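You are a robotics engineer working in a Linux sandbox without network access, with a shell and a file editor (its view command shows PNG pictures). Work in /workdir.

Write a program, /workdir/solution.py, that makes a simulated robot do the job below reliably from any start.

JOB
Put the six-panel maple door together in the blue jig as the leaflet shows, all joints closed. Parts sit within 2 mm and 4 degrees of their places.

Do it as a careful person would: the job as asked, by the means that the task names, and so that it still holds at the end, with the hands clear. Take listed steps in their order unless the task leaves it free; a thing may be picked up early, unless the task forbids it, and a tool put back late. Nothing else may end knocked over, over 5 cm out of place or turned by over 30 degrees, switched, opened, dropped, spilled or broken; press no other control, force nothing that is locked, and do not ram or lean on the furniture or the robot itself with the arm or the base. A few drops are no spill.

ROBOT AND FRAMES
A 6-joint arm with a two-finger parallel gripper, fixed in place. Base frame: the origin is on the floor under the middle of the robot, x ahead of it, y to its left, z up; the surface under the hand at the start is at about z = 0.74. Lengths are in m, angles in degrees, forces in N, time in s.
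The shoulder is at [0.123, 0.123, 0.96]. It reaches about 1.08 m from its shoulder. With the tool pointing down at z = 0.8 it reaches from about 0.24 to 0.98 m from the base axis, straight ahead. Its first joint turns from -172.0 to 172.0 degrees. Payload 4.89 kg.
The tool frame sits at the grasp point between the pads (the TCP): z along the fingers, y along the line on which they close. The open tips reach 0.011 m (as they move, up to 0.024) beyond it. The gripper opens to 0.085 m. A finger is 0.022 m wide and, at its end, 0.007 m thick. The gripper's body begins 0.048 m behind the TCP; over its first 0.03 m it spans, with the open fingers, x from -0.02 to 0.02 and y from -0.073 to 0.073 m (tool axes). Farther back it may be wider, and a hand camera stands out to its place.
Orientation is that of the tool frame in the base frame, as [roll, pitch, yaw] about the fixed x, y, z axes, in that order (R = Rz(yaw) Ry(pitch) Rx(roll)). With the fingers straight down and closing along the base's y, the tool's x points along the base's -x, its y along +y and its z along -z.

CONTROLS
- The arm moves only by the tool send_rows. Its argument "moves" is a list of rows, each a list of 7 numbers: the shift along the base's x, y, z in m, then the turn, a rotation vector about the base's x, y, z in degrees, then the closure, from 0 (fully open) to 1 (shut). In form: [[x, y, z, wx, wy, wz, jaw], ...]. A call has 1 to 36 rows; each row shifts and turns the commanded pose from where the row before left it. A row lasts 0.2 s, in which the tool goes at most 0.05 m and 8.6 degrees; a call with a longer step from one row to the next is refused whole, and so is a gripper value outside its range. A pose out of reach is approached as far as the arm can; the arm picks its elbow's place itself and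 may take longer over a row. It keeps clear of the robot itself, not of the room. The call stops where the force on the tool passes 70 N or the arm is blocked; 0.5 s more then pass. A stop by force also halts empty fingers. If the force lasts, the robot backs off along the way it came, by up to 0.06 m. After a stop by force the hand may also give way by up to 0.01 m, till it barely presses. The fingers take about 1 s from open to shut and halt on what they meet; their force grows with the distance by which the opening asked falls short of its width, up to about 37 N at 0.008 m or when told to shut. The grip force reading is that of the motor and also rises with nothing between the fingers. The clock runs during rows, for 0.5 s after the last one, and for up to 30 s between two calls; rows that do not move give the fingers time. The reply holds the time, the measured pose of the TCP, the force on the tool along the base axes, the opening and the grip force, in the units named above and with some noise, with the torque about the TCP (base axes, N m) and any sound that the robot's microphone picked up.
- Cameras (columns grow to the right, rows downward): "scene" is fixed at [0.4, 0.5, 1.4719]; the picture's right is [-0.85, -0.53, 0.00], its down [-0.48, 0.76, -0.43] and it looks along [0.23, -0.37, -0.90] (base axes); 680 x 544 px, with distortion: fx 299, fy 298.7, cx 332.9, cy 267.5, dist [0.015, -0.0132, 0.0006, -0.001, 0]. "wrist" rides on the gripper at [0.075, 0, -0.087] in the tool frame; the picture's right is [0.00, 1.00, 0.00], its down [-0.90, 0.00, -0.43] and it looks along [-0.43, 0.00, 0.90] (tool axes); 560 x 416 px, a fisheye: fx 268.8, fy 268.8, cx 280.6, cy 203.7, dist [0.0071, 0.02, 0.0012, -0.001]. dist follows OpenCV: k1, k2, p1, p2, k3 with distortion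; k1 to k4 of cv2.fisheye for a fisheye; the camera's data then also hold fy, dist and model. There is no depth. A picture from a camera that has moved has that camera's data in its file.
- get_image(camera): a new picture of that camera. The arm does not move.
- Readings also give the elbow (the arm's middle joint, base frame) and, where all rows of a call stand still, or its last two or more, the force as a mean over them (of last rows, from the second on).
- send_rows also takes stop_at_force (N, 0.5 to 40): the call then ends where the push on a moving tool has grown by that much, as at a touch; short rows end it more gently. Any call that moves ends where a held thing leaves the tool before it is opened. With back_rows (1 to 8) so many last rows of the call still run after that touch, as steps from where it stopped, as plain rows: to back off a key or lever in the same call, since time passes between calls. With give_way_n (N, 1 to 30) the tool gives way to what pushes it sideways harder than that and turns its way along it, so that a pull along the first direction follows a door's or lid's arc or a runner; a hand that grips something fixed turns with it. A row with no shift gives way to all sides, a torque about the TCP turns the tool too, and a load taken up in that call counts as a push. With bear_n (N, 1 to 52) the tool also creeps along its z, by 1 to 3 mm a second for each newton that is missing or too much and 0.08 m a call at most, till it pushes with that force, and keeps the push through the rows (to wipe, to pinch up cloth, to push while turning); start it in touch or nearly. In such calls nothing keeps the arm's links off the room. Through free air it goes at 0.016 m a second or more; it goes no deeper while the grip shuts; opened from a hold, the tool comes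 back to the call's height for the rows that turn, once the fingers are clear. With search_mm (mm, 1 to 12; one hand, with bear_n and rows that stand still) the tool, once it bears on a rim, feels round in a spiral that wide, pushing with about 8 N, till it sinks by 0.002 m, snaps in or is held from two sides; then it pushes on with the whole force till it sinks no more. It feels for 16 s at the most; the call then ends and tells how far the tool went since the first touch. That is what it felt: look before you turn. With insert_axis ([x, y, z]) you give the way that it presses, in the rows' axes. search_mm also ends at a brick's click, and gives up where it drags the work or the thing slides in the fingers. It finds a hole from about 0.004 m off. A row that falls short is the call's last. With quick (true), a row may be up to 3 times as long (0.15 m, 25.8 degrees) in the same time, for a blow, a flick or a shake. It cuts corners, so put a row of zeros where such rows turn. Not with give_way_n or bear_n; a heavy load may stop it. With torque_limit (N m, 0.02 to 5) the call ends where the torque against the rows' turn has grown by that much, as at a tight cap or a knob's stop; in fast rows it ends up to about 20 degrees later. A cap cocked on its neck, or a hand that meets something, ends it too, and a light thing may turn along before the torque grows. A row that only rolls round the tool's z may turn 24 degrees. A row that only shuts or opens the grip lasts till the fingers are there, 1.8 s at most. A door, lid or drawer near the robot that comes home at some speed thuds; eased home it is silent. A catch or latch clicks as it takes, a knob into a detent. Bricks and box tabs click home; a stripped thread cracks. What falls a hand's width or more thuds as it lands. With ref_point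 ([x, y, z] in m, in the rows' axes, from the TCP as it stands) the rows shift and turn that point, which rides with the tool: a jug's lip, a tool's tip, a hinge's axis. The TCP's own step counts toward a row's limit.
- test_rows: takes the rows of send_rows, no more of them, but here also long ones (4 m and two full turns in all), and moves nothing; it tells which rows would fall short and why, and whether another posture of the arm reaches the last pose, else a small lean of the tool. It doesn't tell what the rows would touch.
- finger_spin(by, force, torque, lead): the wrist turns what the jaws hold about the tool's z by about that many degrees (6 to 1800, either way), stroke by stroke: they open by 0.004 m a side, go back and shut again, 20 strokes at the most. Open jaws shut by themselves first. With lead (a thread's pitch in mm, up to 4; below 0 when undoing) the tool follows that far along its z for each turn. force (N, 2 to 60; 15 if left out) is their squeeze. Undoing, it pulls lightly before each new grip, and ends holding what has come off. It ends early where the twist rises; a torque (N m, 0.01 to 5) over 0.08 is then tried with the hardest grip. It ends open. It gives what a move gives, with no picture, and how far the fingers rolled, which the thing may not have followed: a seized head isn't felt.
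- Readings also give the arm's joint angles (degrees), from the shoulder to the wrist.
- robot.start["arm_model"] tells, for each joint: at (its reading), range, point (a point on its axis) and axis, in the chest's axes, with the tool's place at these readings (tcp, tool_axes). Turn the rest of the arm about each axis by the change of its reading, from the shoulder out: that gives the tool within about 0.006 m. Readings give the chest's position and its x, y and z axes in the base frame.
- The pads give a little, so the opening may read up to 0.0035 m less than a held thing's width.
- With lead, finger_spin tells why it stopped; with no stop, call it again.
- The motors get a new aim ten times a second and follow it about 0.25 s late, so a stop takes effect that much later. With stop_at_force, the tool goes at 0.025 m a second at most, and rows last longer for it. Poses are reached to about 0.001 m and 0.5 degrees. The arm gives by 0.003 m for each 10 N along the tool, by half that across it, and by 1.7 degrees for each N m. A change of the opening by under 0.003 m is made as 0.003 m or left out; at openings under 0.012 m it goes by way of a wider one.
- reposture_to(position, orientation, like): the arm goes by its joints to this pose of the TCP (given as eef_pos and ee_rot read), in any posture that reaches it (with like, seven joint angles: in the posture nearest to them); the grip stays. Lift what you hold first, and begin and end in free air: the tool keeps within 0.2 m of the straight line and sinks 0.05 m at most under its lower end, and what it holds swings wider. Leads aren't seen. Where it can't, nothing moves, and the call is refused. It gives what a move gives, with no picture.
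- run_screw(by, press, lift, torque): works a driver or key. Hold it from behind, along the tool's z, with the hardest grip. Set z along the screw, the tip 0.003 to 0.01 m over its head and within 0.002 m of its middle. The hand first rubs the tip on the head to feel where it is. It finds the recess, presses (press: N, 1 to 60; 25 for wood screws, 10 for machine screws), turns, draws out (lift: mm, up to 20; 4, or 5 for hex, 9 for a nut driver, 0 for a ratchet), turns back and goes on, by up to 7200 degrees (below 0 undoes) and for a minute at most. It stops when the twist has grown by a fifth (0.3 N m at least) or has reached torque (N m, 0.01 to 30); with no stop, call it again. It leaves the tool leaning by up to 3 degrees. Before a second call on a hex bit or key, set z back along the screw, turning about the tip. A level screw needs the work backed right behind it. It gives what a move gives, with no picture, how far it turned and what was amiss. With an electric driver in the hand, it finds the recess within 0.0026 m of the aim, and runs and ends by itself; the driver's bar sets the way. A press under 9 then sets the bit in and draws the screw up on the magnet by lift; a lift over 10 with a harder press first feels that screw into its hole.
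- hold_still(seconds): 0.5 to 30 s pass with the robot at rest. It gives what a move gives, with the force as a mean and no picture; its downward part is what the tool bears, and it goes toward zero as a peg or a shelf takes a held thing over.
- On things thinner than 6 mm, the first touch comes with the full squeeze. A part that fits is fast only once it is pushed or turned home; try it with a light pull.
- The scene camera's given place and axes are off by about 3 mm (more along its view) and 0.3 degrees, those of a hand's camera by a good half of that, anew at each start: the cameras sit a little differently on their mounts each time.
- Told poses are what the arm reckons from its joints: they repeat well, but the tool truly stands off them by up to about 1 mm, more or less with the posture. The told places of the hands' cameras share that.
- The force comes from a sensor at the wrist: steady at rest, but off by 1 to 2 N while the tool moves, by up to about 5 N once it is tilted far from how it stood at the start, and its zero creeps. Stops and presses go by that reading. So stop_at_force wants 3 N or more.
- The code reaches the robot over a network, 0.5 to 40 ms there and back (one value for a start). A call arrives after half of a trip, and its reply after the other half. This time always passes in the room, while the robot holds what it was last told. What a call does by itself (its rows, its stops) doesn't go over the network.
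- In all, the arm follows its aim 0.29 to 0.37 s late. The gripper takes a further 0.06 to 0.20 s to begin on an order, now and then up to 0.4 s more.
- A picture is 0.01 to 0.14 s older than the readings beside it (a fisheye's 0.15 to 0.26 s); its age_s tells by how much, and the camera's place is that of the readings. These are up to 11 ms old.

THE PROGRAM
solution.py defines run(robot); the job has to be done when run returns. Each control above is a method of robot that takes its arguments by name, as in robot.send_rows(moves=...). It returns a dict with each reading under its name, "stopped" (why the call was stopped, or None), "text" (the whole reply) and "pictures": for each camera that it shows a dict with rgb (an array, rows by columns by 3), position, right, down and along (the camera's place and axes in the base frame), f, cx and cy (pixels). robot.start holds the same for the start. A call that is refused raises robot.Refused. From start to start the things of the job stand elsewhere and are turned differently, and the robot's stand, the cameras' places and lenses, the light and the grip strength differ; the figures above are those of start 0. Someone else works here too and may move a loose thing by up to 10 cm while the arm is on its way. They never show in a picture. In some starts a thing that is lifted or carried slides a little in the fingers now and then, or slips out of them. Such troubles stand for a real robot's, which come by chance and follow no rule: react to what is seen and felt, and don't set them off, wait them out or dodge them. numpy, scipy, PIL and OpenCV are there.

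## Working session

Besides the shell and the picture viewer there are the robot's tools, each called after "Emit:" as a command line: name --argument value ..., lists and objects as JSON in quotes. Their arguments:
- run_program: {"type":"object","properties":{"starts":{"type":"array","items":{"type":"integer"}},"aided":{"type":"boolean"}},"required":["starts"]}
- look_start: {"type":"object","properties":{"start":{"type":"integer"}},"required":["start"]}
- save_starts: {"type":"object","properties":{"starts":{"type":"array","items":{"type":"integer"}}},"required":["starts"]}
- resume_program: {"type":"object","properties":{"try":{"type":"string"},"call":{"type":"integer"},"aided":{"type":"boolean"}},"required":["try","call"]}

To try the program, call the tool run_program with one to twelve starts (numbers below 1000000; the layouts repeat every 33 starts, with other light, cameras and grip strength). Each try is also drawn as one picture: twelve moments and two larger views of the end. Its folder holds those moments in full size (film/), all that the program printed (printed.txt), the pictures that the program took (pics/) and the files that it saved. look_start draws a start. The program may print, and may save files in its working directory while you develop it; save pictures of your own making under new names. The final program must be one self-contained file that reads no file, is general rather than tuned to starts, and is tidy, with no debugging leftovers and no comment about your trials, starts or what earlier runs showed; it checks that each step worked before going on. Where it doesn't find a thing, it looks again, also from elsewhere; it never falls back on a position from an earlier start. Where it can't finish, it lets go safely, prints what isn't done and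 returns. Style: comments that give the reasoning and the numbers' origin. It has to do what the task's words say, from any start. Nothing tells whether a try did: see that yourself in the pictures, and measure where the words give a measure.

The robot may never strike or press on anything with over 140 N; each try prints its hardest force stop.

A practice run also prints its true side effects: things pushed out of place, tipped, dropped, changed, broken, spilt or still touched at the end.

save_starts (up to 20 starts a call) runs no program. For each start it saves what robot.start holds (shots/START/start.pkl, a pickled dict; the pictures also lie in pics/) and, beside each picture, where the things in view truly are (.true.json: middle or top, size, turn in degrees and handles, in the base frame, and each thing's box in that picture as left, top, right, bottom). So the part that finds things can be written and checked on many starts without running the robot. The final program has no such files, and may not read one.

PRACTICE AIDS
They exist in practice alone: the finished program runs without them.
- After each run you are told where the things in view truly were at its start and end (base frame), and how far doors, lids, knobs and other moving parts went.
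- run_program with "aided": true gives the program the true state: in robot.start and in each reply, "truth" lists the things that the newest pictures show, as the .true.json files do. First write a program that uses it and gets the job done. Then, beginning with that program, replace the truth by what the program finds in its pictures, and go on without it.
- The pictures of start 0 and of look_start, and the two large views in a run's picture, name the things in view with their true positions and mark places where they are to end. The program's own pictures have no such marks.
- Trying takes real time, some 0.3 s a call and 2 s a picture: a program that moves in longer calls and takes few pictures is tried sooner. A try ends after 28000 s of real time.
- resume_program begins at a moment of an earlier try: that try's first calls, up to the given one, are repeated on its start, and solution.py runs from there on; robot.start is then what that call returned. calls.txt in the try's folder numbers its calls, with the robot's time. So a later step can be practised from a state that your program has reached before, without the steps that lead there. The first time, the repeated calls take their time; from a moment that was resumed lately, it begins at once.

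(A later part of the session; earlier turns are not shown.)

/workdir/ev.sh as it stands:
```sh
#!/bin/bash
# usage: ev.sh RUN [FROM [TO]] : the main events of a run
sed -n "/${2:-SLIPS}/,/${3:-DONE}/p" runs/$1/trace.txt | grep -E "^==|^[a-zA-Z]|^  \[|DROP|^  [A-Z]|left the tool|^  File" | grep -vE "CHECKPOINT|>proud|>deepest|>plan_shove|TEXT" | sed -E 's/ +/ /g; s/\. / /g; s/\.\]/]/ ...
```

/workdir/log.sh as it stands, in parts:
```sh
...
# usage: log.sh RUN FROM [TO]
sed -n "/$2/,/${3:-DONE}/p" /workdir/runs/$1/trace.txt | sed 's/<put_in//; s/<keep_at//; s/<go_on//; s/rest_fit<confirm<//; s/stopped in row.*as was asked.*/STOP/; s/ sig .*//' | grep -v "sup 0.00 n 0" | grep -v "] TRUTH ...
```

```bash
cd /workdir && for f in runs/03[345]_start*/trace.txt; do grep -A9 "<plan_shove (" $f | grep -E "<plan_shove|shove<prepare" | sed -E 's/ +/ /g; s/shove<prepare//; s/stopped in row.*as was asked.*/STOP/; s/Tq.*w 0.[0-9]//' | awk -v r=$(basename $(dirname $f)) '/plan_shove/{if(l)print l; l=r" "$0; n=0; next}{n++; last2=last; last=$0; if(n>=3) l=l" | "$0} END{if(l)print l}' ; done | grep "True" | sed -E 's/<plan_shove//; s/array//; s/\. / /g' | cut -c1-260
```

```text
033_start132  [648]  ('[-17 169 30.] up [ 0 0 -1.]', ([-71., -37., -0.]), True) 0s |  [652] <put_in err [ 0 -0.1 8 ] F [-0.9 -0.6 0.3]  STOP |  [653] <put_in err [ 0.7 -0.5 -0.3] F [1.8 1.5 5.3]   |  [654] withdraw<<put_in err [-0.2 -0 -1.8] F [-0.7 0.4 -0.2] 
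033_start134  [1229]  ('[ 5 42 62.] up [-0.57 0 -0.82]', ([ 61., 103., -0.]), True) 0s |  [1234] <put_in err [ 0.4 -1.3 13.2] F [ 0.8 -0.7 -1.6]  STOP |  [1236] <put_in err [ -2.2 1.1 -41.8] F [-2.5 -2 3.5]   |  [1237] withdraw<<put_in err [ 0.5 0.4 -2.8] F [ 
033_start135  [210]  ('[403 -43 45.] up [-0.57 0 -0.82]', ([ 33., 115., -0.]), True) 0s |  [215] <put_in err [-0.3 1 7.4] F [-0.2 -1.1 -2.2]  STOP |  [217] <put_in err [-1.5 -1.4 -0.2] F [-2.1 -4.4 4.6]   |  [218] withdraw<<put_in err [ 0.9 1.5 -3.5] F [-0.6 -
033_start135  [229]  ('[439 63 45.] up [-0.34 0 -0.94]', ([-81., 88., -0.]), True) 0s |  [233] <put_in err [-0.3 -0.5 7.2] F [ 0 -0.9 -0.6]  STOP |  [235] <put_in err [ 2.6 0.1 -0.2] F [ 1.6 -2.2 3 ]   |  [236] withdraw<<put_in err [-1.2 -0 -3.2] F [ 0 -0.5 -1
033_start136  [621]  ('[-2 71 38.] up [-0.34 0 -0.94]', ([-1., 50., 0.]), True) 0s |  [625] <put_in err [0.3 0.3 8.5] F [ 1.4 -0.4 1.2]  STOP |  [626] <put_in err [ 0.6 -0.6 -8.4] F [ 1 -0.9 0.6]   |  [627] withdraw<<put_in err [-0.3 0.1 -0.4] F [ 1.5 -0.7 0.3
033_start136  [638]  ('[-2 73 38.] up [-0.34 0 -0.94]', ([13., 48., 0.]), True) 0s |  [642] <put_in err [ 0.7 -0.7 8.4] F [0.9 0.2 1.6]  STOP |  [643] <put_in err [ 0.6 -0.9 -8 ] F [ 1.5 -0.9 0.5]   |  [644] withdraw<<put_in err [ 0.1 0.4 -0.2] F [ 1.8 -0 0.1]
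033_start136  [656]  ('[-1 55 42.] up [-0.34 0 -0.94]', ([13., 48., 0.]), True) 0s |  [660] <put_in err [ 0.5 -0.6 8.1] F [1 0.3 1.4]  STOP |  [661] <put_in err [ 0.7 -0.9 -7.3] F [ 0.4 -0.6 2.4]   |  [662] withdraw<<put_in err [-0.1 0.5 -0.4] F [ 1.1 -0.2 0.3
033_start136  [675]  ('[30 59 41.] up [-0.34 0 -0.94]', ([25., 43., 0.]), True) 1s |  [679] <put_in err [-0.7 -0.5 8.3] F [ 2.1 -0.8 1.5]  STOP |  [680] <put_in err [ 0.7 -1.2 -7.1] F [ 1.7 -1.1 1.3]   |  [681] withdraw<<put_in err [-0.2 0.3 -0.2] F [ 1.6 -0.3
033_start136  [730]  ('[ 3 87 30.] up [ 0 0 -1.]', ([-35., 35., 0.]), True) 0s |  [734] <put_in err [-0 -0.3 7.3] F [ 1 -0 1.9]  STOP |  [735] <put_in err [-0.1 0 0.2] F [ 2.1 -0.7 3.9]   |  [736] withdraw<<put_in err [-0.2 0.9 -0.9] F [ 0.6 -0.1 0.2]  
033_start136  [763]  ('[ 50 154 30.] up [ 0 0 -1.]', ([ 43., -25., -0.]), True) 0s |  [768] <put_in err [-0.2 -0.3 7.3] F [ 1.2 -0.2 1.9]  STOP |  [769] <put_in err [-1.2 -0 0.1] F [-0.6 1.1 3.9]   |  [770] withdraw<<put_in err [ 0.7 -0.2 -1.5] F [ 0.6 -0 0.3]
033_start139  [427]  ('[ 5 36 65.] up [ 0.82 0 -0.57]', ([-60., 104., -0.]), True) 0s |  [432] <put_in err [-0.4 -0.2 5.3] F [ 2.5 -3.9 0.2]  STOP |  [434] <put_in err [ 1.2 -0.1 -27.8] F [ 4.4 -5.8 4.7]   |  [435] withdraw<<put_in err [-0.2 0.6 -0.7] F [ 2.7 
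033_start143  [333]  ('[-38 33 117.] up [-0.82 0 -0.57]', ([86., 83., -0.]), True) 0s |  [338] <put_in err [-0.5 0.7 8.7] F [ 1 -1.1 0.7]  STOP |  [340] <put_in err [ 1.9 0.3 -50 ] F [ 0.7 -1.9 -0.1]   |  [341] withdraw<<put_in err [-0.2 0.1 0.5] F [ 1.3 -1.4 
033_start143  [353]  ('[-20 63 39.] up [-0.34 0 -0.94]', ([16., 47., -0.]), True) 0s |  [357] <put_in err [-0 1.1 8.5] F [ 0.9 -0.4 0.3]  STOP |  [358] <put_in err [-0.3 0.1 -7.6] F [-0.3 -0.5 0.9]   |  [359] withdraw<<put_in err [-0.4 -0.3 -0.1] F [ 0.6 -0.1 
033_start143  [370]  ('[-14 54 41.] up [-0.34 0 -0.94]', ([35., 35., -0.]), True) 0s |  [375] <put_in err [-0.5 -0 8.6] F [0.8 0.6 0.1]  STOP |  [376] <put_in err [ 0.5 -0.3 -10.3] F [-0.4 -1.9 3.3]   |  [377] withdraw<<put_in err [-0.2 0.6 -2 ] F [ 0.5 0.2 -0
033_start143  [677]  ('[ 6 96 30.] up [ 0 0 -1.]', ([-44., 24., 0.]), True) 0s |  [681] <put_in err [-0.7 0.3 7.6] F [ 0.3 0.3 -0 ]  STOP |  [682] <put_in err [ 0.5 -1.7 -0 ] F [ 1.5 -1.3 3.1]   |  [683] withdraw<<put_in err [-0.7 0.9 -2.8] F [ 0.2 -0.7 -1.1] 
033_start144  [621]  ('[-109 134 30.] up [ 0 0 -1.]', ([ 47., -18., 0.]), True) 0s |  [626] <put_in err [-0.7 0.5 7.7] F [-0.5 -0 0.3]  STOP |  [627] <put_in err [-1.1 0.2 0.1] F [-2.4 0.4 2.4]   |  [628] withdraw<<put_in err [ 0.5 -0.4 -1.5] F [-0.9 -0.2 -0.3
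033_start144  [640]  ('[-64 116 30.] up [ 0 0 -1.]', ([50., -5., 0.]), True) 0s |  [644] <put_in err [ 0.2 -0.6 7.6] F [-0.4 -0.8 1.1]  STOP |  [645] <put_in err [-1.5 -0 -0 ] F [-3.2 -0 5 ]   |  [646] withdraw<<put_in err [ 1.1 0.3 -1.1] F [-0.3 0.1 -0.4]  
035_start198  [797]  ('[-201 74 38.] up [-0.34 0 -0.94]', ([59., 54., -0.]), True) 0s |  [801] <put_in err [0 0.2 8.5] F [0.7 1.1 1.2]  STOP |  [802] <put_in err [-0.4 -1.5 -6.9] F [-1.6 -1.3 3.6]   |  [803] withdraw<<put_in err [ 0.8 1.2 -2 ] F [ 0.7 -0.2 -1.
035_start199  [364]  ('[-34 40 152.] up [-0.82 0 -0.57]', ([-1., 50., -0.]), True) 15s |  [368] <put_in err [-0.2 -0.1 9.1] F [ 1.8 -0.4 1 ]  STOP |  [369] <put_in err [ -1 -1 -11.9] F [ 1.1 -0.9 -0.4]   |  [370] withdraw<<put_in err [ 0 -0.2 0.2] F [ 1.1 -1 -
035_start200  [666]  ('[-18 59 40.] up [-0.34 0 -0.94]', ([ 5., 80., 0.]), True) 0s |  [670] <put_in err [0.3 0.8 8.9] F [-0.9 1.1 1.7]  STOP |  [671] <put_in err [ 0.5 -0.5 -14.4] F [-1.5 -2.8 5.1]   |  [672] withdraw<<put_in err [-0.1 1.1 -1.8] F [-1.3 0.1 0
035_start200  [684]  ('[-18 64 39.] up [-0.34 0 -0.94]', ([22., 77., 0.]), True) 0s |  [688] <put_in err [-0.2 0.6 9 ] F [-0.3 0.2 1.4]  STOP |  [689] <put_in err [ -0.3 1.1 -13.8] F [-0.7 -1.3 3.5]   |  [690] withdraw<<put_in err [ 0.2 0.3 -1.3] F [-0.1 0.1 0
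035_start200  [702]  ('[-15 96 33.] up [ 0 0 -1.]', ([40., 69., -0.]), True) 1s |  [706] <put_in err [1.1 0.1 9.4] F [0.1 0.5 1.8]  STOP |  [707] <put_in err [ -0.5 -0.1 -10.2] F [-1.8 -2.3 5.5]   |  [708] withdraw<<put_in err [ 0.2 0.7 -1.3] F [ 0 -0 0.2]  
035_start200  [722]  ('[-12 80 35.] up [ 0 0 -1.]', ([57., 56., -0.]), True) 2s |  [726] <put_in err [0.1 0.5 9.4] F [-0.3 0.5 0.9]  STOP |  [727] <put_in err [-0.1 -0.2 -7.2] F [-1.1 -0.9 4.1]   |  [728] withdraw<<put_in err [ 0.1 -0.1 -0.5] F [ 0.1 -0.1 0.2]
035_start201  [173]  ('[404 -43 45.] up [-0.57 0 -0.82]', ([ 33., 115., 0.]), True) 0s |  [177] <put_in err [0.3 0.1 7.6] F [-0.8 0.2 2.1]  STOP |  [179] <put_in err [-1.5 0.9 -0.1] F [-1.5 -1.8 4.2]   |  [180] withdraw<<put_in err [ 0.3 -0.8 -0.8] F [-0.5 -0.
035_start201  [193]  ('[438 64 45.] up [-0.34 0 -0.94]', ([-77., 92., 0.]), True) 0s |  [197] <put_in err [-0.2 0.5 7.3] F [-0.2 0.5 1.5]  STOP |  [199] <put_in err [ 1.6 -0.9 0.1] F [ 0.7 -0.8 2.7]   |  [200] withdraw<<put_in err [-1 0.7 -1.3] F [-0.6 -0.5 -0
035_start201  [689]  ('[ 2 90 30.] up [ 0 0 -1.]', ([ 1., 50., 0.]), True) 0s |  [693] <put_in err [0.1 0.5 7.2] F [0.4 0.4 1.1]  STOP |  [694] <put_in err [-0.2 -0.8 -0.3] F [-0.4 -2 5.7]   |  [695] withdraw<<put_in err [ 0.3 0.5 -1 ] F [0.5 0.7 0.1]  
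035_start202  [403]  ('[ 9 41 59.] up [ 0.82 0 -0.57]', ([ 62., 103., 0.]), True) 0s |  [408] <put_in err [-0.9 -0.1 13.4] F [ 4 -2.6 0.7]  STOP |  [410] <put_in err [ -1.6 0.8 -29.1] F [ 2.8 -4 2.1]   |  [411] withdraw<<put_in err [-0 0.3 -0.5] F [ 4.1 -2.9 -
035_start202  [435]  ('[10 38 57.] up [-0.34 0 -0.94]', ([ 62., 102., 0.]), True) 0s |  [440] <put_in err [-0.2 0.6 7.2] F [ 1 -1.4 1.4]  STOP |  [442] <put_in err [ 1.3 0.9 -11.8] F [ 0.6 -2.2 4.4]   |  [443] withdraw<<put_in err [ 0.6 0 -0.8] F [ 1.8 -1.5 0.
035_start203  [271]  ('[-144 -116 56.] up [-0.34 0 -0.94]', ([ 45., -21., 0.]), True) 0s |  [275] <put_in err [-0.1 -0.2 10 ] F [ 0.8 1 -0.8]  STOP |  [276] <put_in err [ -1.1 0.3 -26.1] F [-1.6 2.6 4.5]   |  [277] withdraw<<put_in err [ 1.1 0.2 -3.3] F [ 1.1 
035_start203  [1023]  ('[-127 -124 28.] up [ 0.82 0 -0.57]', ([ -9., -49., 0.]), True) 0s |  [1028] <put_in err [-1 -0.6 8 ] F [ 0.9 1.7 -1.3]  STOP |  [1029] <put_in err [ 1 0.1 -0.2] F [1.1 4.8 3.9]   |  [1030] withdraw<<put_in err [ 0.4 -0.2 -2.7] F [ 1 2.4
035_start203  [1161]  ('[-120 -173 32.] up [-0.34 0 -0.94]', ([-50., -3., -0.]), True) 0s |  [1165] <put_in err [-0.5 -0.3 8.1] F [ 0.5 0.3 -1.3]  STOP |  [1166] <put_in err [ 1.8 -0.4 -0.2] F [2.9 0.4 3.4]   |  [1167] withdraw<<put_in err [-1.2 0.2 -2.9] F [ 
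035_start203  [1313]  ('[-207 -192 28.] up [ 0.82 0 -0.57]', ([-120., 0., -0.]), True) 6s |  [1318] <put_in err [-0.1 -0.2 8.1] F [ 0.1 3.2 -1.5]  STOP |  [1320] <put_in err [ 2.4 -0.4 -0.2] F [3.2 3.1 3.6]   |  [1321] withdraw<<put_in err [-1.8 0.7 -3.6] F [-
035_start204  [300]  ('[118 26 134.] up [ 0.82 0 -0.57]', ([ 32., 116., 0.]), True) 0s |  [307] <put_in err [-0.6 -0.3 9.6] F [1.4 0.6 0.8]  STOP |  [309] <put_in err [ 0.6 0.1 -39.6] F [ 1.1 -0.2 0 ]   |  [310] withdraw<<put_in err [-0.1 0.2 -0.2] F [ 1.2 0 -
035_start204  [329]  ('[148 77 36.] up [ 0 0 -1.]', ([45., 66., 0.]), True) 0s |  [334] <put_in err [-0.1 0.7 9.3] F [-0.2 -0.4 0.4]  STOP |  [335] <put_in err [ 0.5 -2.8 -7.8] F [-1.3 -2.7 3.8]   |  [336] withdraw<<put_in err [ 0.4 1.5 -2.3] F [ 0.2 -0.5 -0.6
035_start204  [599]  ('[-10 67 39.] up [-0.34 0 -0.94]', ([42., 68., 0.]), True) 0s |  [603] <put_in err [-0.2 -0.5 8.5] F [ 0.9 -0.1 0.1]  STOP |  [604] <put_in err [ 0.6 -0.7 -8 ] F [-0.3 -1.6 3 ]   |  [605] withdraw<<put_in err [ 0.2 0.9 -1.3] F [ 0.4 -0.1 
035_start204  [729]  ('[-28 35 118.] up [ 0.82 0 -0.57]', ([ 58., 105., 0.]), True) 0s |  [735] <put_in err [-0.6 0.2 8.2] F [0.6 1.2 0.3]  STOP |  [737] <put_in err [ 1.7 -1.2 -47.9] F [0.4 0.7 0 ]   |  [738] withdraw<<put_in err [0.4 0.6 0.1] F [ 0.7 1 -0.6]
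035_start204  [753]  ('[-24 69 39.] up [-0.34 0 -0.94]', ([39., 70., 0.]), True) 0s |  [757] <put_in err [-0.6 0.6 8.2] F [0.8 0.2 0.2]  STOP |  [758] <put_in err [ 0.9 -0.3 -7.3] F [-0.9 -2.6 4.6]   |  [759] withdraw<<put_in err [ 1.2 0.7 -1.3] F [ 0.3 0 -0.4
035_start208  [243]  ('[-85 67 40.] up [-0.34 0 -0.94]', ([-18., 47., 0.]), True) 0s |  [248] <put_in err [-0.7 -0.1 7.9] F [-0.9 -0.1 1.4]  STOP |  [249] <put_in err [ 0.3 0.8 -7.6] F [ 0 -0.2 1.6]   |  [250] withdraw<<put_in err [0.1 0.2 0 ] F [-0.1 -0 0.2] 
035_start208  [262]  ('[-87 70 39.] up [-0.34 0 -0.94]', ([-18., 47., 0.]), True) 0s |  [266] <put_in err [-0.8 0.2 8.4] F [-0.5 0.2 1.5]  STOP |  [267] <put_in err [ 1.1 -1.3 -7.3] F [-1.4 -0.6 2.1]   |  [268] withdraw<<put_in err [ 0.4 0.3 -0 ] F [-0.7 0.1 0
035_start208  [280]  ('[-93 56 41.] up [-0.34 0 -0.94]', ([-31., 40., 0.]), True) 1s |  [285] <put_in err [-0.2 -0 8.3] F [-0.3 -0 1 ]  STOP |  [286] <put_in err [-0.1 -0.9 -9.6] F [-0.2 -0.1 1.2]   |  [287] withdraw<<put_in err [-0.1 0.6 -0.3] F [-0.7 -0.4 -0
035_start208  [661]  ('[ -39 -160 28.] up [ 0.82 0 -0.57]', ([-32., -39., -0.]), True) 2s |  [665] <put_in err [-0.1 0.2 7.7] F [2 0.1 4.9]  STOP |  [666] <put_in err [-0.7 -0.3 -1.2] F [1.5 0.7 3.3]   |  [667] withdraw<<put_in err [-0.2 0.1 0.3] F [ 1.1 -0.1 
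035_start208  [679]  ('[ -44 -166 28.] up [ 0.82 0 -0.57]', ([-32., -38., -0.]), True) 1s |  [684] <put_in err [-0.7 -0.5 7.5] F [ 1.6 -0.5 3.7]  STOP |  [685] <put_in err [ 0.5 -0.6 -0.3] F [1.5 0.5 3 ]   |  [686] withdraw<<put_in err [ 0.2 -0.3 -0.2] F [1.5 
035_start208  [698]  ('[ -54 -141 32.] up [ 0.57 0 -0.82]', ([-47., -17., 0.]), True) 3s |  [703] <put_in err [-0.2 -0.2 7.5] F [ 1.5 -0.6 2.7]  STOP |  [704] <put_in err [-0.4 0.1 0 ] F [ 2.5 -0 5.3]   |  [705] withdraw<<put_in err [-0.5 0.4 -0.6] F [ 1 -0.7 
035_start208  [717]  ('[ -66 -157 28.] up [ 0.82 0 -0.57]', ([-80., -9., 0.]), True) 2s |  [722] <put_in err [-0.4 -0 7.7] F [ 1.2 -0.3 4.1]  STOP |  [723] <put_in err [ 1.1 0.1 -0.2] F [ 2.2 -0.2 4.1]   |  [724] withdraw<<put_in err [-0.1 -0 0.1] F [1.9 0.1 3
035_start208  [736]  ('[-114 -153 32.] up [ 0.34 0 -0.94]', ([-46., -19., 0.]), True) 3s |  [740] <put_in err [-0.2 0.1 7.3] F [ 0.4 -0 4.8]  STOP |  [741] <put_in err [ 0.5 -0.2 0.1] F [ 2 -0.5 4.4]   |  [742] withdraw<<put_in err [ 0.6 0 -0.5] F [ 0.5 -0.5 0
035_start208  [756]  ('[-158 -171 32.] up [ 0.34 0 -0.94]', ([-50., -6., 0.]), True) 4s |  [760] <put_in err [-0.2 -0.4 7.2] F [ 1 -0.6 3.3]  STOP |  [761] <put_in err [ 0.2 -0.5 0.3] F [ 1.1 -0.6 4 ]   |  [762] withdraw<<put_in err [ 0.7 -0.2 -1.2] F [ 0.6 -0
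035_start208  [819]  ('[-98 91 30.] up [ 0 0 -1.]', ([-75., 27., 0.]), True) 0s |  [823] <put_in err [-0.3 0.5 7.3] F [ 0.6 -0.3 2.6]  STOP |  [824] <put_in err [-0 -0.7 0.1] F [ 1.6 -1.4 4.2]   |  [825] withdraw<<put_in err [-0.3 0.4 -1.3] F [ 0 -0.3 -0.2]  
035_start208  [837]  ('[-172 118 30.] up [ 0 0 -1.]', ([-50., 4., 0.]), True) 0s |  [841] <put_in err [-0.4 -0.2 7.5] F [0.1 0.2 3 ]  STOP |  [842] <put_in err [ 0.9 -1 -0.2] F [ 1.2 -1.7 3.1]   |  [843] withdraw<<put_in err [-0.1 0.5 -1.4] F [ 0 -0.6 -0.1]  
035_start208  [923]  ('[ 43 -58 40.] up [-0.34 0 -0.94]', ([-45., -66., -0.]), True) 6s |  [928] <put_in err [0 0.1 9.1] F [ 1.6 -0.3 1.9]  STOP |  [929] <put_in err [ -0.8 -0.7 -15.3] F [2 1.5 4.1]   |  [930] withdraw<<put_in err [-0.7 -0.2 -0.9] F [ 1.1 -0.3
035_start208  [943]  ('[ 38 -65 39.] up [-0.34 0 -0.94]', ([-40., -69., -0.]), True) 2s |  [948] <put_in err [0.6 0.8 8.6] F [ 0.8 -0.2 1.4]  STOP |  [949] <put_in err [ -0.3 -0.8 -14.1] F [1.7 0.2 2.6]   |  [950] withdraw<<put_in err [-0.3 -0.2 -0.5] F [ 0.8 
035_start208  [961]  ('[ 2 -75 38.] up [-0.34 0 -0.94]', ([-104., -60., 0.]), True) 5s |  [966] <put_in err [-0.5 -0.3 7.9] F [ 1.6 -0.3 1.4]  STOP |  [968] <put_in err [ 0.1 -0.2 -7.1] F [2.5 0.4 3.4]   |  [969] withdraw<<put_in err [ 0.4 0.3 -1 ] F [ 1.5 -0.
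035_start208  [981]  ('[ -77 -101 32.] up [ 0.34 0 -0.94]', ([-35., -35., -0.]), True) 2s |  [985] <put_in err [ 0.1 -0.3 7.5] F [ 0.4 -0.3 0.9]  STOP |  [986] <put_in err [ 0.9 0.3 -0.3] F [2.7 2.1 4.6]   |  [987] withdraw<<put_in err [-1 -0.3 -1.5] F [ 0.4 -
035_start208  [999]  ('[-114 -178 32.] up [-0.57 0 -0.82]', ([-80., 0., 0.]), True) 2s |  [1004] <put_in err [-0.1 -0.4 7.5] F [ 0.1 -0.4 2.9]  STOP |  [1005] <put_in err [-1 -0.8 0 ] F [ 0.4 -0.1 2.1]   |  [1006] withdraw<<put_in err [ 0.4 0.4 -0.9] F [ 0.7 -
035_start208  [1021]  ('[-119 -180 32.] up [-0.34 0 -0.94]', ([-80., 2., 0.]), True) 3s |  [1026] <put_in err [-0.4 0.3 7.4] F [0.3 0.2 2.6]  STOP |  [1027] <put_in err [-1.5 1.3 0 ] F [ 0.9 -0.3 2 ]   |  [1028] withdraw<<put_in err [ 0.1 -0.2 -0.1] F [-0.1 -1
035_start208  [1040]  ('[-227 -154 32.] up [ 0.34 0 -0.94]', ([-48., 14., 0.]), True) 4s |  [1044] <put_in err [0.2 0.3 7.3] F [1 0.2 3.3]  STOP |  [1045] <put_in err [ 0.3 -1.1 0.3] F [ 0.7 -0.1 1.9]   |  [1046] withdraw<<put_in err [ 0.1 -0.1 -0.8] F [ 0.5 -
035_start208  [1058]  ('[-274 -120 32.] up [ 0.34 0 -0.94]', ([50., -2., -0.]), True) 6s |  [1062] <put_in err [-0.5 -0.5 7.4] F [ 0.6 -0 1.9]  STOP |  [1063] <put_in err [-1.1 -0.1 0 ] F [-1 0.5 3.7]   |  [1064] withdraw<<put_in err [ 0.7 0.2 -1.4] F [ 0.3 -0
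035_start208  [1077]  ('[-262 -164 30.] up [ 0 0 -1.]', ([-50., 2., 0.]), True) 8s |  [1082] <put_in err [ 0.5 -0.1 7.5] F [-0.4 -0.5 1.1]  STOP |  [1083] <put_in err [ 0.6 -0.1 -0.2] F [ 2.3 -1.7 4.9]   |  [1084] withdraw<<put_in err [-0.9 0.1 -1.4] F [-0.1 -
035_start208  [1097]  ('[-248 -164 32.] up [ 0.34 0 -0.94]', ([-50., 2., 0.]), True) 11s |  [1101] <put_in err [ 0.1 -0.2 7.4] F [ 0.1 -0 2.4]  STOP |  [1102] <put_in err [ 1.3 0.3 -0 ] F [ 1.8 -0.4 4.5]   |  [1103] withdraw<<put_in err [-0.7 0.2 -0.4] F [-0.1
035_start209  [666]  ('[164 67 51.] up [ 0.57 0 -0.82]', ([-31., 39., 0.]), True) 0s |  [671] <put_in err [ 0.1 -0 9.3] F [-0.9 -0.7 -0.1]  STOP |  [672] <put_in err [ -0 -0.7 -21.9] F [-0.9 -1.7 -0.3]   |  [673] withdraw<<put_in err [-0.2 0.2 -0.2] F [-1.3 -1
035_start209  [688]  ('[161 69 49.] up [-0.57 0 -0.82]', ([-110., 48., 0.]), True) 0s |  [692] <put_in err [ 0 0 10.3] F [-1.9 -1.9 0.4]  STOP |  [694] <put_in err [ 2.2 0.1 -25.9] F [-0.3 -1.4 3.7]   |  [695] withdraw<<put_in err [-0.3 -0.1 -1 ] F [-1.9 -1.6 
035_start209  [707]  ('[158 53 59.] up [-0.57 0 -0.82]', ([-110., 49., 0.]), True) 1s |  [712] <put_in err [-0.1 0.2 9.3] F [-0.4 -1.3 0.5]  STOP |  [714] <put_in err [ 1.8 -0.8 -28 ] F [-1.1 -2.2 0.6]   |  [715] withdraw<<put_in err [-0.1 0 -0.7] F [-1.8 -1.8
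035_start209  [801]  ('[112 93 30.] up [ 0 0 -1.]', ([-73., 33., 0.]), True) 0s |  [805] <put_in err [0.5 0.1 7.6] F [ 0.5 -1.7 1.1]  STOP |  [806] <put_in err [-0 -1.1 -0.3] F [ 1.7 -2.4 3.4]   |  [807] withdraw<<put_in err [-0.2 0.5 -1 ] F [-0.4 -1.4 0.9]  
035_start209  [912]  ('[137 -71 128.] up [ 0 0 -1.]', ([-49., -8., 0.]), True) 0s |  [917] <put_in err [-0.2 -0 1.1] F [-0.2 -1.1 0.5]   |  [918] <put_in err [ -0.3 -0.9 -22.3] F [ 0.4 -1.1 0.5]   |  [919] withdraw<<put_in err [ 0.3 0.4 -0.5] F [-0.2 -1.9 -0.3
035_start209  [936]  ('[128 -98 105.] up [ 0.34 0 -0.94]', ([-49., -8., 0.]), True) 1s |  [941] <put_in err [ 0.5 -0.5 1.9] F [-0.7 -1.5 0.8]   |  [942] <put_in err [25.6 0 4.5] F [ 0.1 -1.4 0.7]  stopped in row 13: the arm was blocked (forearm on something ou
035_start209  [951]  ('[151 -97 104.] up [ 0.34 0 -0.94]', ([-80., -9., 0.]), True) 3s |  [955] <put_in err [ 0.1 -0.4 0.3] F [ 0.8 -1.6 0.7]   |  [956] <put_in err [ 1.5 0.2 -32 ] F [-0.1 -1.4 0.6]   |  [957] withdraw<<put_in err [-0.1 0.3 -0.3] F [-0.4 -2.1 
035_start210  [334]  ('[-167 85 35.] up [ 0 0 -1.]', ([44., 24., -0.]), True) 0s |  [339] <put_in err [0.3 0.3 9.6] F [0.4 0.4 1.6]  STOP |  [340] <put_in err [ 0.2 -0.6 -7.1] F [-1.9 -0.5 4.4]   |  [341] withdraw<<put_in err [ 0.6 0.5 -1.3] F [0.5 0.2 0.5]  
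035_start210  [691]  ('[-140 100 30.] up [ 0 0 -1.]', ([48., 13., -0.]), True) 0s |  [695] <put_in err [-0.5 0.1 7.8] F [ 0.4 -0.3 0.2]  STOP |  [696] <put_in err [-1.4 0.1 -0.1] F [-1.1 -1.2 3.7]   |  [697] withdraw<<put_in err [ 1 0.4 -1.8] F [ 0.6 -0.6 -0.5
035_start210  [725]  ('[-43 134 30.] up [ 0 0 -1.]', ([ 48., -13., -0.]), True) 0s |  [729] <put_in err [-0.1 0.5 7.7] F [0.9 0.7 1.8]  STOP |  [730] <put_in err [-1.8 0.2 0 ] F [-1.5 0 4.4]   |  [731] withdraw<<put_in err [ 1.2 0.9 -1.6] F [ 0.9 -0.5 -0.5]  
035_start210  [744]  ('[ 2 101 30.] up [ 0 0 -1.]', ([50., 0., -0.]), True) 1s |  [749] <put_in err [ 0.7 -0.2 7.8] F [0.5 0 0.1]  STOP |  [750] <put_in err [-1.6 -0.8 0 ] F [-0.6 1.3 4.1]   |  [751] withdraw<<put_in err [ 0.5 0.6 -1.5] F [ 1 -0.5 0.2]  
035_start212  [708]  ('[-165 -118 28.] up [ 0.82 0 -0.57]', ([-16., -47., -0.]), True) 1s
035_start212  [710]  ('[-165 -118 28.] up [ 0.82 0 -0.57]', ([-16., -47., -0.]), True) 1s
035_start212  [712]  ('[-172 -138 28.] up [ 0.82 0 -0.57]', ([-16., -47., -0.]), True) 2s |  [718] <put_in err [0.1 0 7.9] F [ 0.9 -2.1 -0.9]  STOP |  [719] <put_in err [ 0.1 0.3 -0.3] F [ 0.9 -0.1 2.1]   |  [720] withdraw<<put_in err [ 0.4 -0.4 -1.9] F [ 1.3 
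035_start212  [729]  ('[-175 -147 28.] up [ 0.82 0 -0.57]', ([-50., 3., -0.]), True) 4s |  [733] <put_in err [-0.1 0.4 7.9] F [ 0.8 -3.2 -0.9]  STOP |  [734] <put_in err [ 1 0.1 -0.1] F [ 4.3 -2.6 5.1]   |  [735] withdraw<<put_in err [-1.1 0.5 -2.9] F [ 1.6 -3
035_start212  [747]  ('[-253 -174 31.] up [ 0.57 0 -0.82]', ([-50., 0., -0.]), True) 3s |  [751] <put_in err [-0.3 -0.1 7.8] F [ 0.1 -0.1 0.1]  STOP |  [752] <put_in err [ 1.9 -0.5 0.1] F [3.5 0.6 4.7]   |  [753] withdraw<<put_in err [-1.1 0.9 -3 ] F [ 0.9 0.2
035_start212  [813]  ('[-244 -166 28.] up [ 0.82 0 -0.57]', ([50., -1., 0.]), True) 4s |  [817] <put_in err [ 0 -0 8.1] F [ 1.5 0.2 -0.5]  STOP |  [818] <put_in err [-2.1 -0.4 -0.2] F [-0.5 -0.4 3 ]   |  [819] withdraw<<put_in err [ 1 0.5 -2.5] F [ 1.4 -0.5 -1
035_start212  [832]  ('[-203 -188 28.] up [ 0.82 0 -0.57]', ([-50., -1., -0.]), True) 8s |  [836] <put_in err [-0.3 -1.1 8.1] F [ 1.3 0 -0.2]  STOP |  [837] <put_in err [ 1.9 0.6 -0.2] F [3.4 0.2 2.9]   |  [838] withdraw<<put_in err [-0.7 0.5 -2.2] F [ 1.6 -0.
```

```bash
cd /workdir && cat src/b_shape.py | sed -n 1,149p
```

```text
# ---------------------------------------------------------------- shapes

class Shape:
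    """A solid made of boxes (x0, x1, y0, y1, z0, z1, in mm) with points along its outer edges.

    Each point has the direction of its edge and the normals of the two faces that meet there.
    """

    def __init__(self, name, boxes, colour, hull=None, step=4.0):
        self.name, self.kind, self.colour = name, name.split()[-1], colour
        boxes = np.sort(np.array(boxes, float).reshape(-1, 3, 2), axis=2)
        self.boxes = boxes * MM
        self.half = np.abs(self.boxes).max(axis=(0, 2))
        self.length = np.eye(3)[self.half.argmax()]
        # Fewer boxes round it, to keep clear of.
        self.hull = np.sort(np.reshape(hull, (-1, 3, 2)), axis=2) * MM if hull else np.c_[-self.half, self.half][None]
        cuts = [np.unique(boxes[:, a]) for a in range(3)]
        full = np.zeros([len(c) + 1 for c in cuts], bool)       # cells, with an empty border
        for box in boxes:
            full[tuple(slice(*(np.searchsorted(cuts[a], box[a]) + 1)) for a in range(3))] = True
        self.edges = []
        for a in range(3):
            b, c = (a + 1) % 3, (a + 2) % 3
            cells = full.transpose(a, b, c)
            for j, k in itertools.product(range(len(cuts[b])), range(len(cuts[c]))):
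                four = cells[:, j:j + 2, k:k + 2].reshape(-1, 4)
                corner = np.where(four.sum(1) == 1, four.argmax(1), -1)
                for which, run in itertools.groupby(range(len(corner)), corner.__getitem__):
                    if which >= 0:
                        run = list(run)
                        ends = np.zeros((2, 3))
                        ends[:, a] = cuts[a][run[0] - 1], cuts[a][run[-1]]
                        ends[:, b], ends[:, c] = cuts[b][j], cuts[c][k]
                        self.edges.append((ends, np.eye(3)[b] * (1 - 2 * (which // 2)),
                                           np.eye(3)[c] * (1 - 2 * (which % 2))))
        rows = []
        for index, (ends, n1, n2) in enumerate(self.edges):
            length = np.linalg.norm(ends[1] - ends[0])
            if length < 1:
                continue
            # Short edges get more than their share: they alone fix a long part lengthwise.
            count = int(max(2, min(length / 2.0, 6), length / step))
            margin = min(1.5, length / 3) / length
            for t in np.linspace(margin, 1 - margin, count):
                rows.append(np.r_[(ends[0] + t * (ends[1] - ends[0])) * MM,
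                                  (ends[1] - ends[0]) / length, n1, n2, index])
        rows = np.array(rows)
        self.points, self.along, self.n1, self.n2 = (rows[:, i:i + 3] for i in (0, 3, 6, 9))
        self.edge = rows[:, 12].astype(int)

    def skin(self):
        """Points spread over the hull, and for each its outward normal times its share of the area."""
        size = np.ptp(self.hull, axis=2)
        step, points, normals = np.sqrt(2 * (size * np.roll(size, 1, 1)).sum() / 160), [], []
        for box, axis, side in itertools.product(self.hull, range(3), (0, 1)):
            counts = np.where(np.arange(3) == axis, 1, np.ceil(np.ptp(box, axis=1) / step)).astype(int)
            ticks = [np.linspace(*ends, 2 * n + 1)[1::2] for ends, n in zip(box, counts)]
            face = np.array(list(itertools.product(*ticks)))
            face[:, axis] = box[axis, side]
            inside = (np.abs(face[:, None] - self.hull.mean(2)) < size / 2 - 1e-6).all(2).any(1)
            area = np.prod(np.delete(np.ptp(box, axis=1), axis)) / len(face)
            points += list(face[~inside])
            normals += [np.eye(3)[axis] * (2 * side - 1) * area] * (~inside).sum()
        return np.array(points), np.array(normals)

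    def offset(self, A, B):
        """The most by which the edges stand apart at two poses."""
        return np.abs(apply(A, self.points) - apply(B, self.points)).max()

    def hides(self, T, eye, points):
        """Which of the points (base frame) this solid, standing at T, hides from the eye."""
        back = inv(T)
        start = apply(back, eye)
        ray = apply(back, points) - start
        ray = np.where(np.abs(ray) < 1e-9, 1e-9, ray)
        t = (self.boxes[None] - start[None, None, :, None]) / ray[:, None, :, None]
        enter, leave = t.min(3).max(2), t.max(3).min(2)
        limit = 1 - 0.3 * MM / np.linalg.norm(ray, axis=1, keepdims=True)
        return ((enter < leave) & (enter < limit) & (leave > 0)).any(1)


def both(*boxes, axis):
    """The boxes and their mirror images along an axis."""
    sign = np.ones(6)
    sign[2 * axis:2 * axis + 2] = -1
    return [np.array(b) * s for b in boxes for s in (np.ones(6), sign)]


# Weights on red, green and blue that make a material stand out from the brown bench and its
# grey highlights.
WOOD = np.array([0.6, 0.7, -0.85], np.float32)
BLUE = np.array([-0.55, 0.25, 0.85], np.float32)

# The parts' sizes, fitted to close pictures from many sides. Every part has its thickness along y.
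# Grooves are 6.4 wide and 10 deep, tenons and panels 5.8 thick, so a joint has 0.3 mm of play a side.
STILE = Shape("stile", both((-240, 240, 3.2, 9.5, -22.5, 22.5), axis=1)
              + both((230.3, 240, -3.2, 3.2, -22.5, 22.5), (85.3, 204.7, -3.2, 3.2, -22.5, 12.5), axis=0)
              + [(-59.7, 59.7, -3.2, 3.2, -22.5, 12.5), (-240, 240, -3.2, 3.2, -22.5, -2.5)], WOOD)
RAIL_BOXES = (both((-22.5, 22.5, 3.2, 9.5, -80, 80), axis=1)
              + both((-12.4, 12.4, -2.9, 2.9, 80, 104), axis=2) + [(-12.5, 12.5, -3.2, 3.2, -80, 80)])
RAIL_HULL = [(-22.5, 22.5, -9.5, 9.5, -80, 80), (-12.4, 12.4, -2.9, 2.9, -104, 104)]
MIDDLE_RAIL = Shape("middle rail", RAIL_BOXES, WOOD, RAIL_HULL)
END_RAIL = Shape("end rail", RAIL_BOXES + [(-22.5, -12.5, -3.2, 3.2, -80, 80)], WOOD, RAIL_HULL)    # groove at +x
MUNTIN = Shape("muntin", both((-49.6, 49.6, 3.2, 9.5, -15, 15), axis=1)
               + [(-49.6, 49.6, -3.2, 3.2, -5.7, 5.7), (-59.3, 59.3, -2.9, 2.9, -5.7, 5.7)], WOOD,
               [(-49.6, 49.6, -9.5, 9.5, -15, 15), (-59.3, 59.3, -2.9, 2.9, -5.7, 5.7)])
PANEL = Shape("panel", [(-59.3, 59.3, -2.85, 2.85, -41.7, 41.7)], WOOD)
# The jig's origin is on the bench under its middle: a plate, two pairs of cheeks and two end stops.
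# The figures are those of its bevelled edges as they show in pictures.
JIG_BOXES = ([(-274.7, 274.7, -44.5, 44.5, 0, 11.1)]
             + both(*both((155.3, 224.8, 10.1, 28.7, 11.1, 37.4), axis=1),
                    (240.9, 261.8, -19.7, 19.7, 11.1, 37.4), axis=0))
JIG = Shape("jig", JIG_BOXES, BLUE, JIG_BOXES)


def finger_tip(width):
    """How far the finger tips reach past the TCP: they swing on links 57 mm long."""
    return 0.024 - 0.057 * (1 - np.sqrt(1 - (max(width / 2 - 0.006, 0) / 0.057) ** 2))


def hand_boxes(width):
    """The gripper in the tool frame at an opening, measured in pictures of it."""
    w, tip = max(width, 0.0) / 2 / MM, finger_tip(width) / MM
    boxes = (both((-11, 11, w, w + 7.5, tip - 38, tip), (-8, 8, w, w + 14, tip - 45, tip - 7),
                 (-19.5, 19.5, min(w, 12), w + 30, tip - 60, tip - 38), axis=1)
            + [(-19.5, 19.5, -64 - w / 4, 64 + w / 4, -105, min(tip - 60, -48)),     # knuckles
               (-38, 38, -38, 38, -200, -105),                                        # body
               (-55, -35, -26, 26, -120, -81),                                        # box on its back
               (35, 70, -6, 6, -130, -98), (64, 99, -13, 13, -119, -86)])             # camera
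    return np.reshape(boxes, (-1, 3, 2)) * MM


def hand_outline(width):
    """Sets of points (tool frame) whose hulls cover the gripper in the wrist camera's picture."""
    w, tip = max(width, 0.0) / 2 / MM, finger_tip(width) / MM
    pad = [(11, w, tip), (11, w + 8, tip), (11, w, tip - 38), (8, w + 15, tip - 8), (8, w + 24, tip - 40)]
    inner = [(19.5, w + 2, tip - 43), (19.5, w + 10, tip - 35), (19.5, w + 20, tip - 40),
             (19.5, 6, -85), (19.5, 24, -85)]
    outer = [(10, w + 10, tip - 45), (10, w + 28, tip - 27), (10, w + 38, tip - 35),
             (10, 62 + w / 3, -78), (10, 30, -90)]
    palm = [(18, 0, -53), (18, 25, -53), (18, 45, -62), (30, 45, -90), (30, 0, -90)]
    sets = []
    for corners, side in itertools.product((pad, inner, outer, palm), (-1, 1)):
        points = np.vstack([np.array(corners) * [x, side, 1] for x in (-1, 1)]) * MM
        sets.append(np.vstack([(points[:, None] * t + points * (1 - t)).reshape(-1, 3) for t in (0.25, 0.5)]))
    return sets
```

```bash
cd /workdir && cat > ev3.sh <<'EOF'
#!/bin/bash
# compact events: only finds, picks of strays, shoves and troubles
./ev.sh "$@" | grep -E "^==|LOCATE|<plan_shove|DROP|>pick|>set_down|^[a-zA-Z]" | grep -vE "cost [0-3]\.. open (37|63|2.|1.) |has slipped" | sed -E 's/^== ([0-9]+).*/=\1/; s/LOCATE \[[^]]*\] ([0-9]) views at \[[^]]*\] ->/L\1/; s/ err \[(-?[01](\.[0-9])? ?)+\] tilt [0-9]+//; s/ [0-9]+s$//; s/<plan_shove/SHOVE/; s/array//; s/[(),'"'"']//g; s/ tool z/ z/; s/-0([] ])/0\1/g; s/^ //' | tr '\n' '@' | sed -E 's/@=/ =/g; s/@(\[[0-9]+\] )(SHOVE|>pick|>set_down)/ \2/g' | tr '@' '\n'
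EOF
chmod +x ev3.sh; ./ev3.sh 035_start208 "== 5" | cut -c1-200; echo; ./ev3.sh 035_start203 "== 11" | cut -c1-200 | head -40
```

```text
=5 =6
[224] DROP panel at [0.7398 0.2494 1.0782]
[234] L3 panel [-86 69 10] up [0.03 0.98 0.17]
[243] L4 panel [-86 69 11] up [0.03 0.99 0.16] SHOVE [-85 67 40] up [-0.34 0 -0.94] [-18. 47. 0] True
[262] L5 panel [-88 71 10] up [0.02 0.99 0.15] SHOVE [-87 70 39] up [-0.34 0 -0.94] [-18. 47. 0] True
[280] L5 panel [-90 78 9] up [-0.02 0.99 -0.15] SHOVE [-93 56 41] up [-0.34 0 -0.94] [-31. 40. 0] True
[301] L5 panel [-98 92 3] up [0 -1 0] level =7 =8 =9 =10
[479] DROP muntin at [0.7326 0.3941 1.0255]
[488] L3 None
[498] L4 muntin [140 103 9] up [0 1 0] level >pick muntin [140 103 9] up [0 1 0] cost 6.4 open 40 z [0 0 -1] y [-0.01 -1 0 ] =11 =12
[616] DROP panel at [0.7405 0.2489 1.078]
[627] L3 panel [-12 -143 3] up [0 1 0] level
[641] L5 None
[651] L5 None
[661] L4 panel [-12 -143 3] up [0 1 0] level SHOVE [-39 -160 28] up [0.82 0 -0.57] [-32. -39. 0] True
[679] L5 panel [-17 -148 3] up [0 -1 0] level SHOVE [-44 -166 28] up [0.82 0 -0.57] [-32. -38. 0] True
[698] L5 panel [-27 -158 3] up [0 1 0] level SHOVE [-54 -141 32] up [0.57 0 -0.82] [-47. -17. 0] True
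[717] L5 panel [-65 -171 3] up [0 1 0] level SHOVE [-66 -157 28] up [0.82 0 -0.57] [-80. -9. 0] True
[736] L5 panel [-93 -172 3] up [0 1 0] level SHOVE [-114 -153 32] up [0.34 0 -0.94] [-46. -19. 0] True
[756] L5 panel [-137 -190 3] up [0 1 0] level SHOVE [-158 -171 32] up [0.34 0 -0.94] [-50. -6. 0] True
[778] L5 panel [-185 -197 3] up [0 1 0] level >pick panel [-185 -197 3] up [0 1 0] cost 7.8 open 85 z [0 0 -1] y [-0.66 -0.75 0 ] =13 SHOVE [-98 91 30] up [0 0 -1] [-75. 27. 0] True
[837] L5 panel [-172 118 3] up [0 -1 0] level SHOVE [-172 118 30] up [0 0 -1] [-50. 4. 0] True
[856] L5 panel [-219 121 3] up [0 1 0] level >pick panel [-219 121 3] up [0 1 0] cost 7.8 open 85 z [0 0 -1] y [-0.08 -1 0 ]
[875] DROP panel at [0.7288 0.3959 1.0371]
[886] L3 None
[901] L5 None
[911] L5 None
[919] L4 None
[923] L2 panel [42 -59 11] up [-0.03 0.98 -0.18] SHOVE [43 -58 40] up [-0.34 0 -0.94] [-45. -66. 0] True
[943] L5 panel [37 -66 10] up [0 0.98 -0.19] SHOVE [38 -65 39] up [-0.34 0 -0.94] [-40. -69. 0] True
[961] L5 panel [31 -77 9] up [0 0.99 -0.16] SHOVE [2 -75 38] up [-0.34 0 -0.94] [-104. -60. 0] True
[981] L5 panel [-46 -123 3] up [0 1 0] level SHOVE [-77 -101 32] up [0.34 0 -0.94] [-35. -35. 0] True
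[999] L5 panel [-80 -158 3] up [0 1 0] level SHOVE [-114 -178 32] up [-0.57 0 -0.82] [-80. 0. 0] True
[1021] L5 panel [-150 -158 3] up [0 1 0] level SHOVE [-119 -180 32] up [-0.34 0 -0.94] [-80. 2. 0] True
[1040] L5 panel [-229 -155 3] up [0 -1 0] level SHOVE [-227 -154 32] up [0.34 0 -0.94] [-48. 14. 0] True
[1058] L5 panel [-277 -142 3] up [0 1 0] level SHOVE [-274 -120 32] up [0.34 0 -0.94] [50. -2. 0] True
no panel can be taken
[1077] L5 panel [-232 -144 3] up [0 1 0] level SHOVE [-262 -164 30] up [0 0 -1] [-50. 2. 0] True
[1097] L5 panel [-279 -142 3] up [0 1 0] level SHOVE [-248 -164 32] up [0.34 0 -0.94] [-50. 2. 0] True
[1116] L5 panel [-324 -140 3] up [0 1 0] level >pick panel [-324 -140 3] up [0 1 0] cost 8.4 open 85 z [0 0 -1] y [0.04 1 0 ] =14
DONE

=11
[577] DROP panel at [0.7901 0.1031 1.0766]
[587] L3 panel [-79 15 71] up [-1 0.07 0 ]
[598] L4 panel [-80 16 70] up [1 -0.05 0.01] SHOVE [-152 40 124] up [0.57 0 -0.82] [104. 59. 0] False
[616] L3 panel [-80 15 71] up [-1 -0.06 0 ]
[627] L4 panel [-81 16 71] up [1 -0.07 0 ] SHOVE [-22 36 104] up [-0.57 0 -0.82] [-104. 60. 0] False
[641] L3 panel [-80 15 71] up [1 0.07 0 ]
[651] L4 panel [-80 16 71] up [1 0.06 0 ] SHOVE [-10 40 58] up [0.82 0 -0.57] [-104. 60. 0] False
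[668] L3 panel [-80 15 71] up [1 0.07 0 ]
[680] L4 panel [-81 15 71] up [1 -0.06 0 ] SHOVE [-11 40 39] up [0.57 0 -0.82] [-70. 39. 0] False
[694] L3 panel [-80 15 71] up [-1 -0.07 0 ]
[704] L4 panel [-81 16 71] up [-1 -0.06 0 ] SHOVE [-138 36 61] up [-0.57 0 -0.82] [69. 40. 0] False
[718] L3 panel [-80 15 71] up [1 0.06 0 ]
[728] L4 panel [-80 15 71] up [-1 0.06 0 ] SHOVE [-17 39 69] up [0.82 0 -0.57] [-48. 13. 0] False
[747] L3 panel [-82 18 71] up [-1 0 -0.01]
[757] L4 panel [-82 18 71] up [1 -0.01 0 ] SHOVE [-144 39 100] up [-0.82 0 -0.57] [49. 12. 0] False
[771] L3 panel [-55 19 71] up [-1 0 0.01]
[780] L4 panel [-56 18 70] up [-1 -0.01 0 ] SHOVE [-117 41 71] up [-0.57 0 -0.82] [79. 15. 0] False
no panel can be taken
[793] L3 panel [-54 18 72] up [-1 -0.01 0 ]
[801] L4 panel [-55 18 70] up [1 0.01 0 ] SHOVE None =12 SHOVE [15 34 110] up [0.82 0 -0.57] [-101. 65. 0] False
[858] L5 panel [-55 18 71] up [1 -0.01 0 ] SHOVE [15 34 100] up [0.82 0 -0.57] [-100. 66. 0] False
[874] L3 panel [-54 18 71] up [1 0 0.01]
[884] L4 panel [-55 18 70] up [1 -0.01 0 ] SHOVE [-122 40 135] up [-0.57 0 -0.82] [107. 54. 0] False
[898] L3 panel [-54 18 71] up [1 0 0]
[907] L4 panel [-55 18 71] up [1 -0.01 0 ] SHOVE [-121 39 93] up [-0.57 0 -0.82] [107. 54. 0] False
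[921] L3 panel [-54 18 71] up [1 0 0.01]
[931] L4 panel [-55 18 70] up [-1 -0.01 0 ] SHOVE [17 37 100] up [0.82 0 -0.57] [-42. 27. 0] False
[945] L3 panel [-54 18 71] up [-1 0 0.01]
[954] L4 panel [-55 18 70] up [1 0.01 0 ] SHOVE [-122 39 111] up [0.82 0 -0.57] [45. 23. 0] False
[969] L3 panel [-55 18 71] up [-1 -0.01 0.01]
[979] L4 panel [-55 18 71] up [1 -0.01 0 ] SHOVE [-120 36 93] up [-0.57 0 -0.82] [45. 23. 0] False
[992] L3 panel [-54 18 71] up [1 -0.01 -0.01]
[1000] L4 panel [-55 17 70] up [-1 -0.01 0 ] SHOVE [-117 42 143] up [-0.82 0 -0.57] [117. 26. 0] False
no panel can be taken
[1014] L3 panel [-54 18 71] up [-1 0 0.01]
[1023] L4 panel [-55 17 70] up [-1 -0.01 0 ] SHOVE None SHOVE [-127 -124 28] up [0.82 0 -0.57] [-9. -49. 0] True
[1039] L4 panel [-122 -173 3] up [0 1 0] level SHOVE [15 33 89] up [0.82 0 -0.57] [-101. 65. 0] False
[1056] L3 panel [-54 18 71] up [-1 0 0]
[1066] L4 panel [-55 17 70] up [-1 -0.01 0 ] SHOVE [-120 35 89] up [-0.82 0 -0.57] [107. 55. 0] False
```

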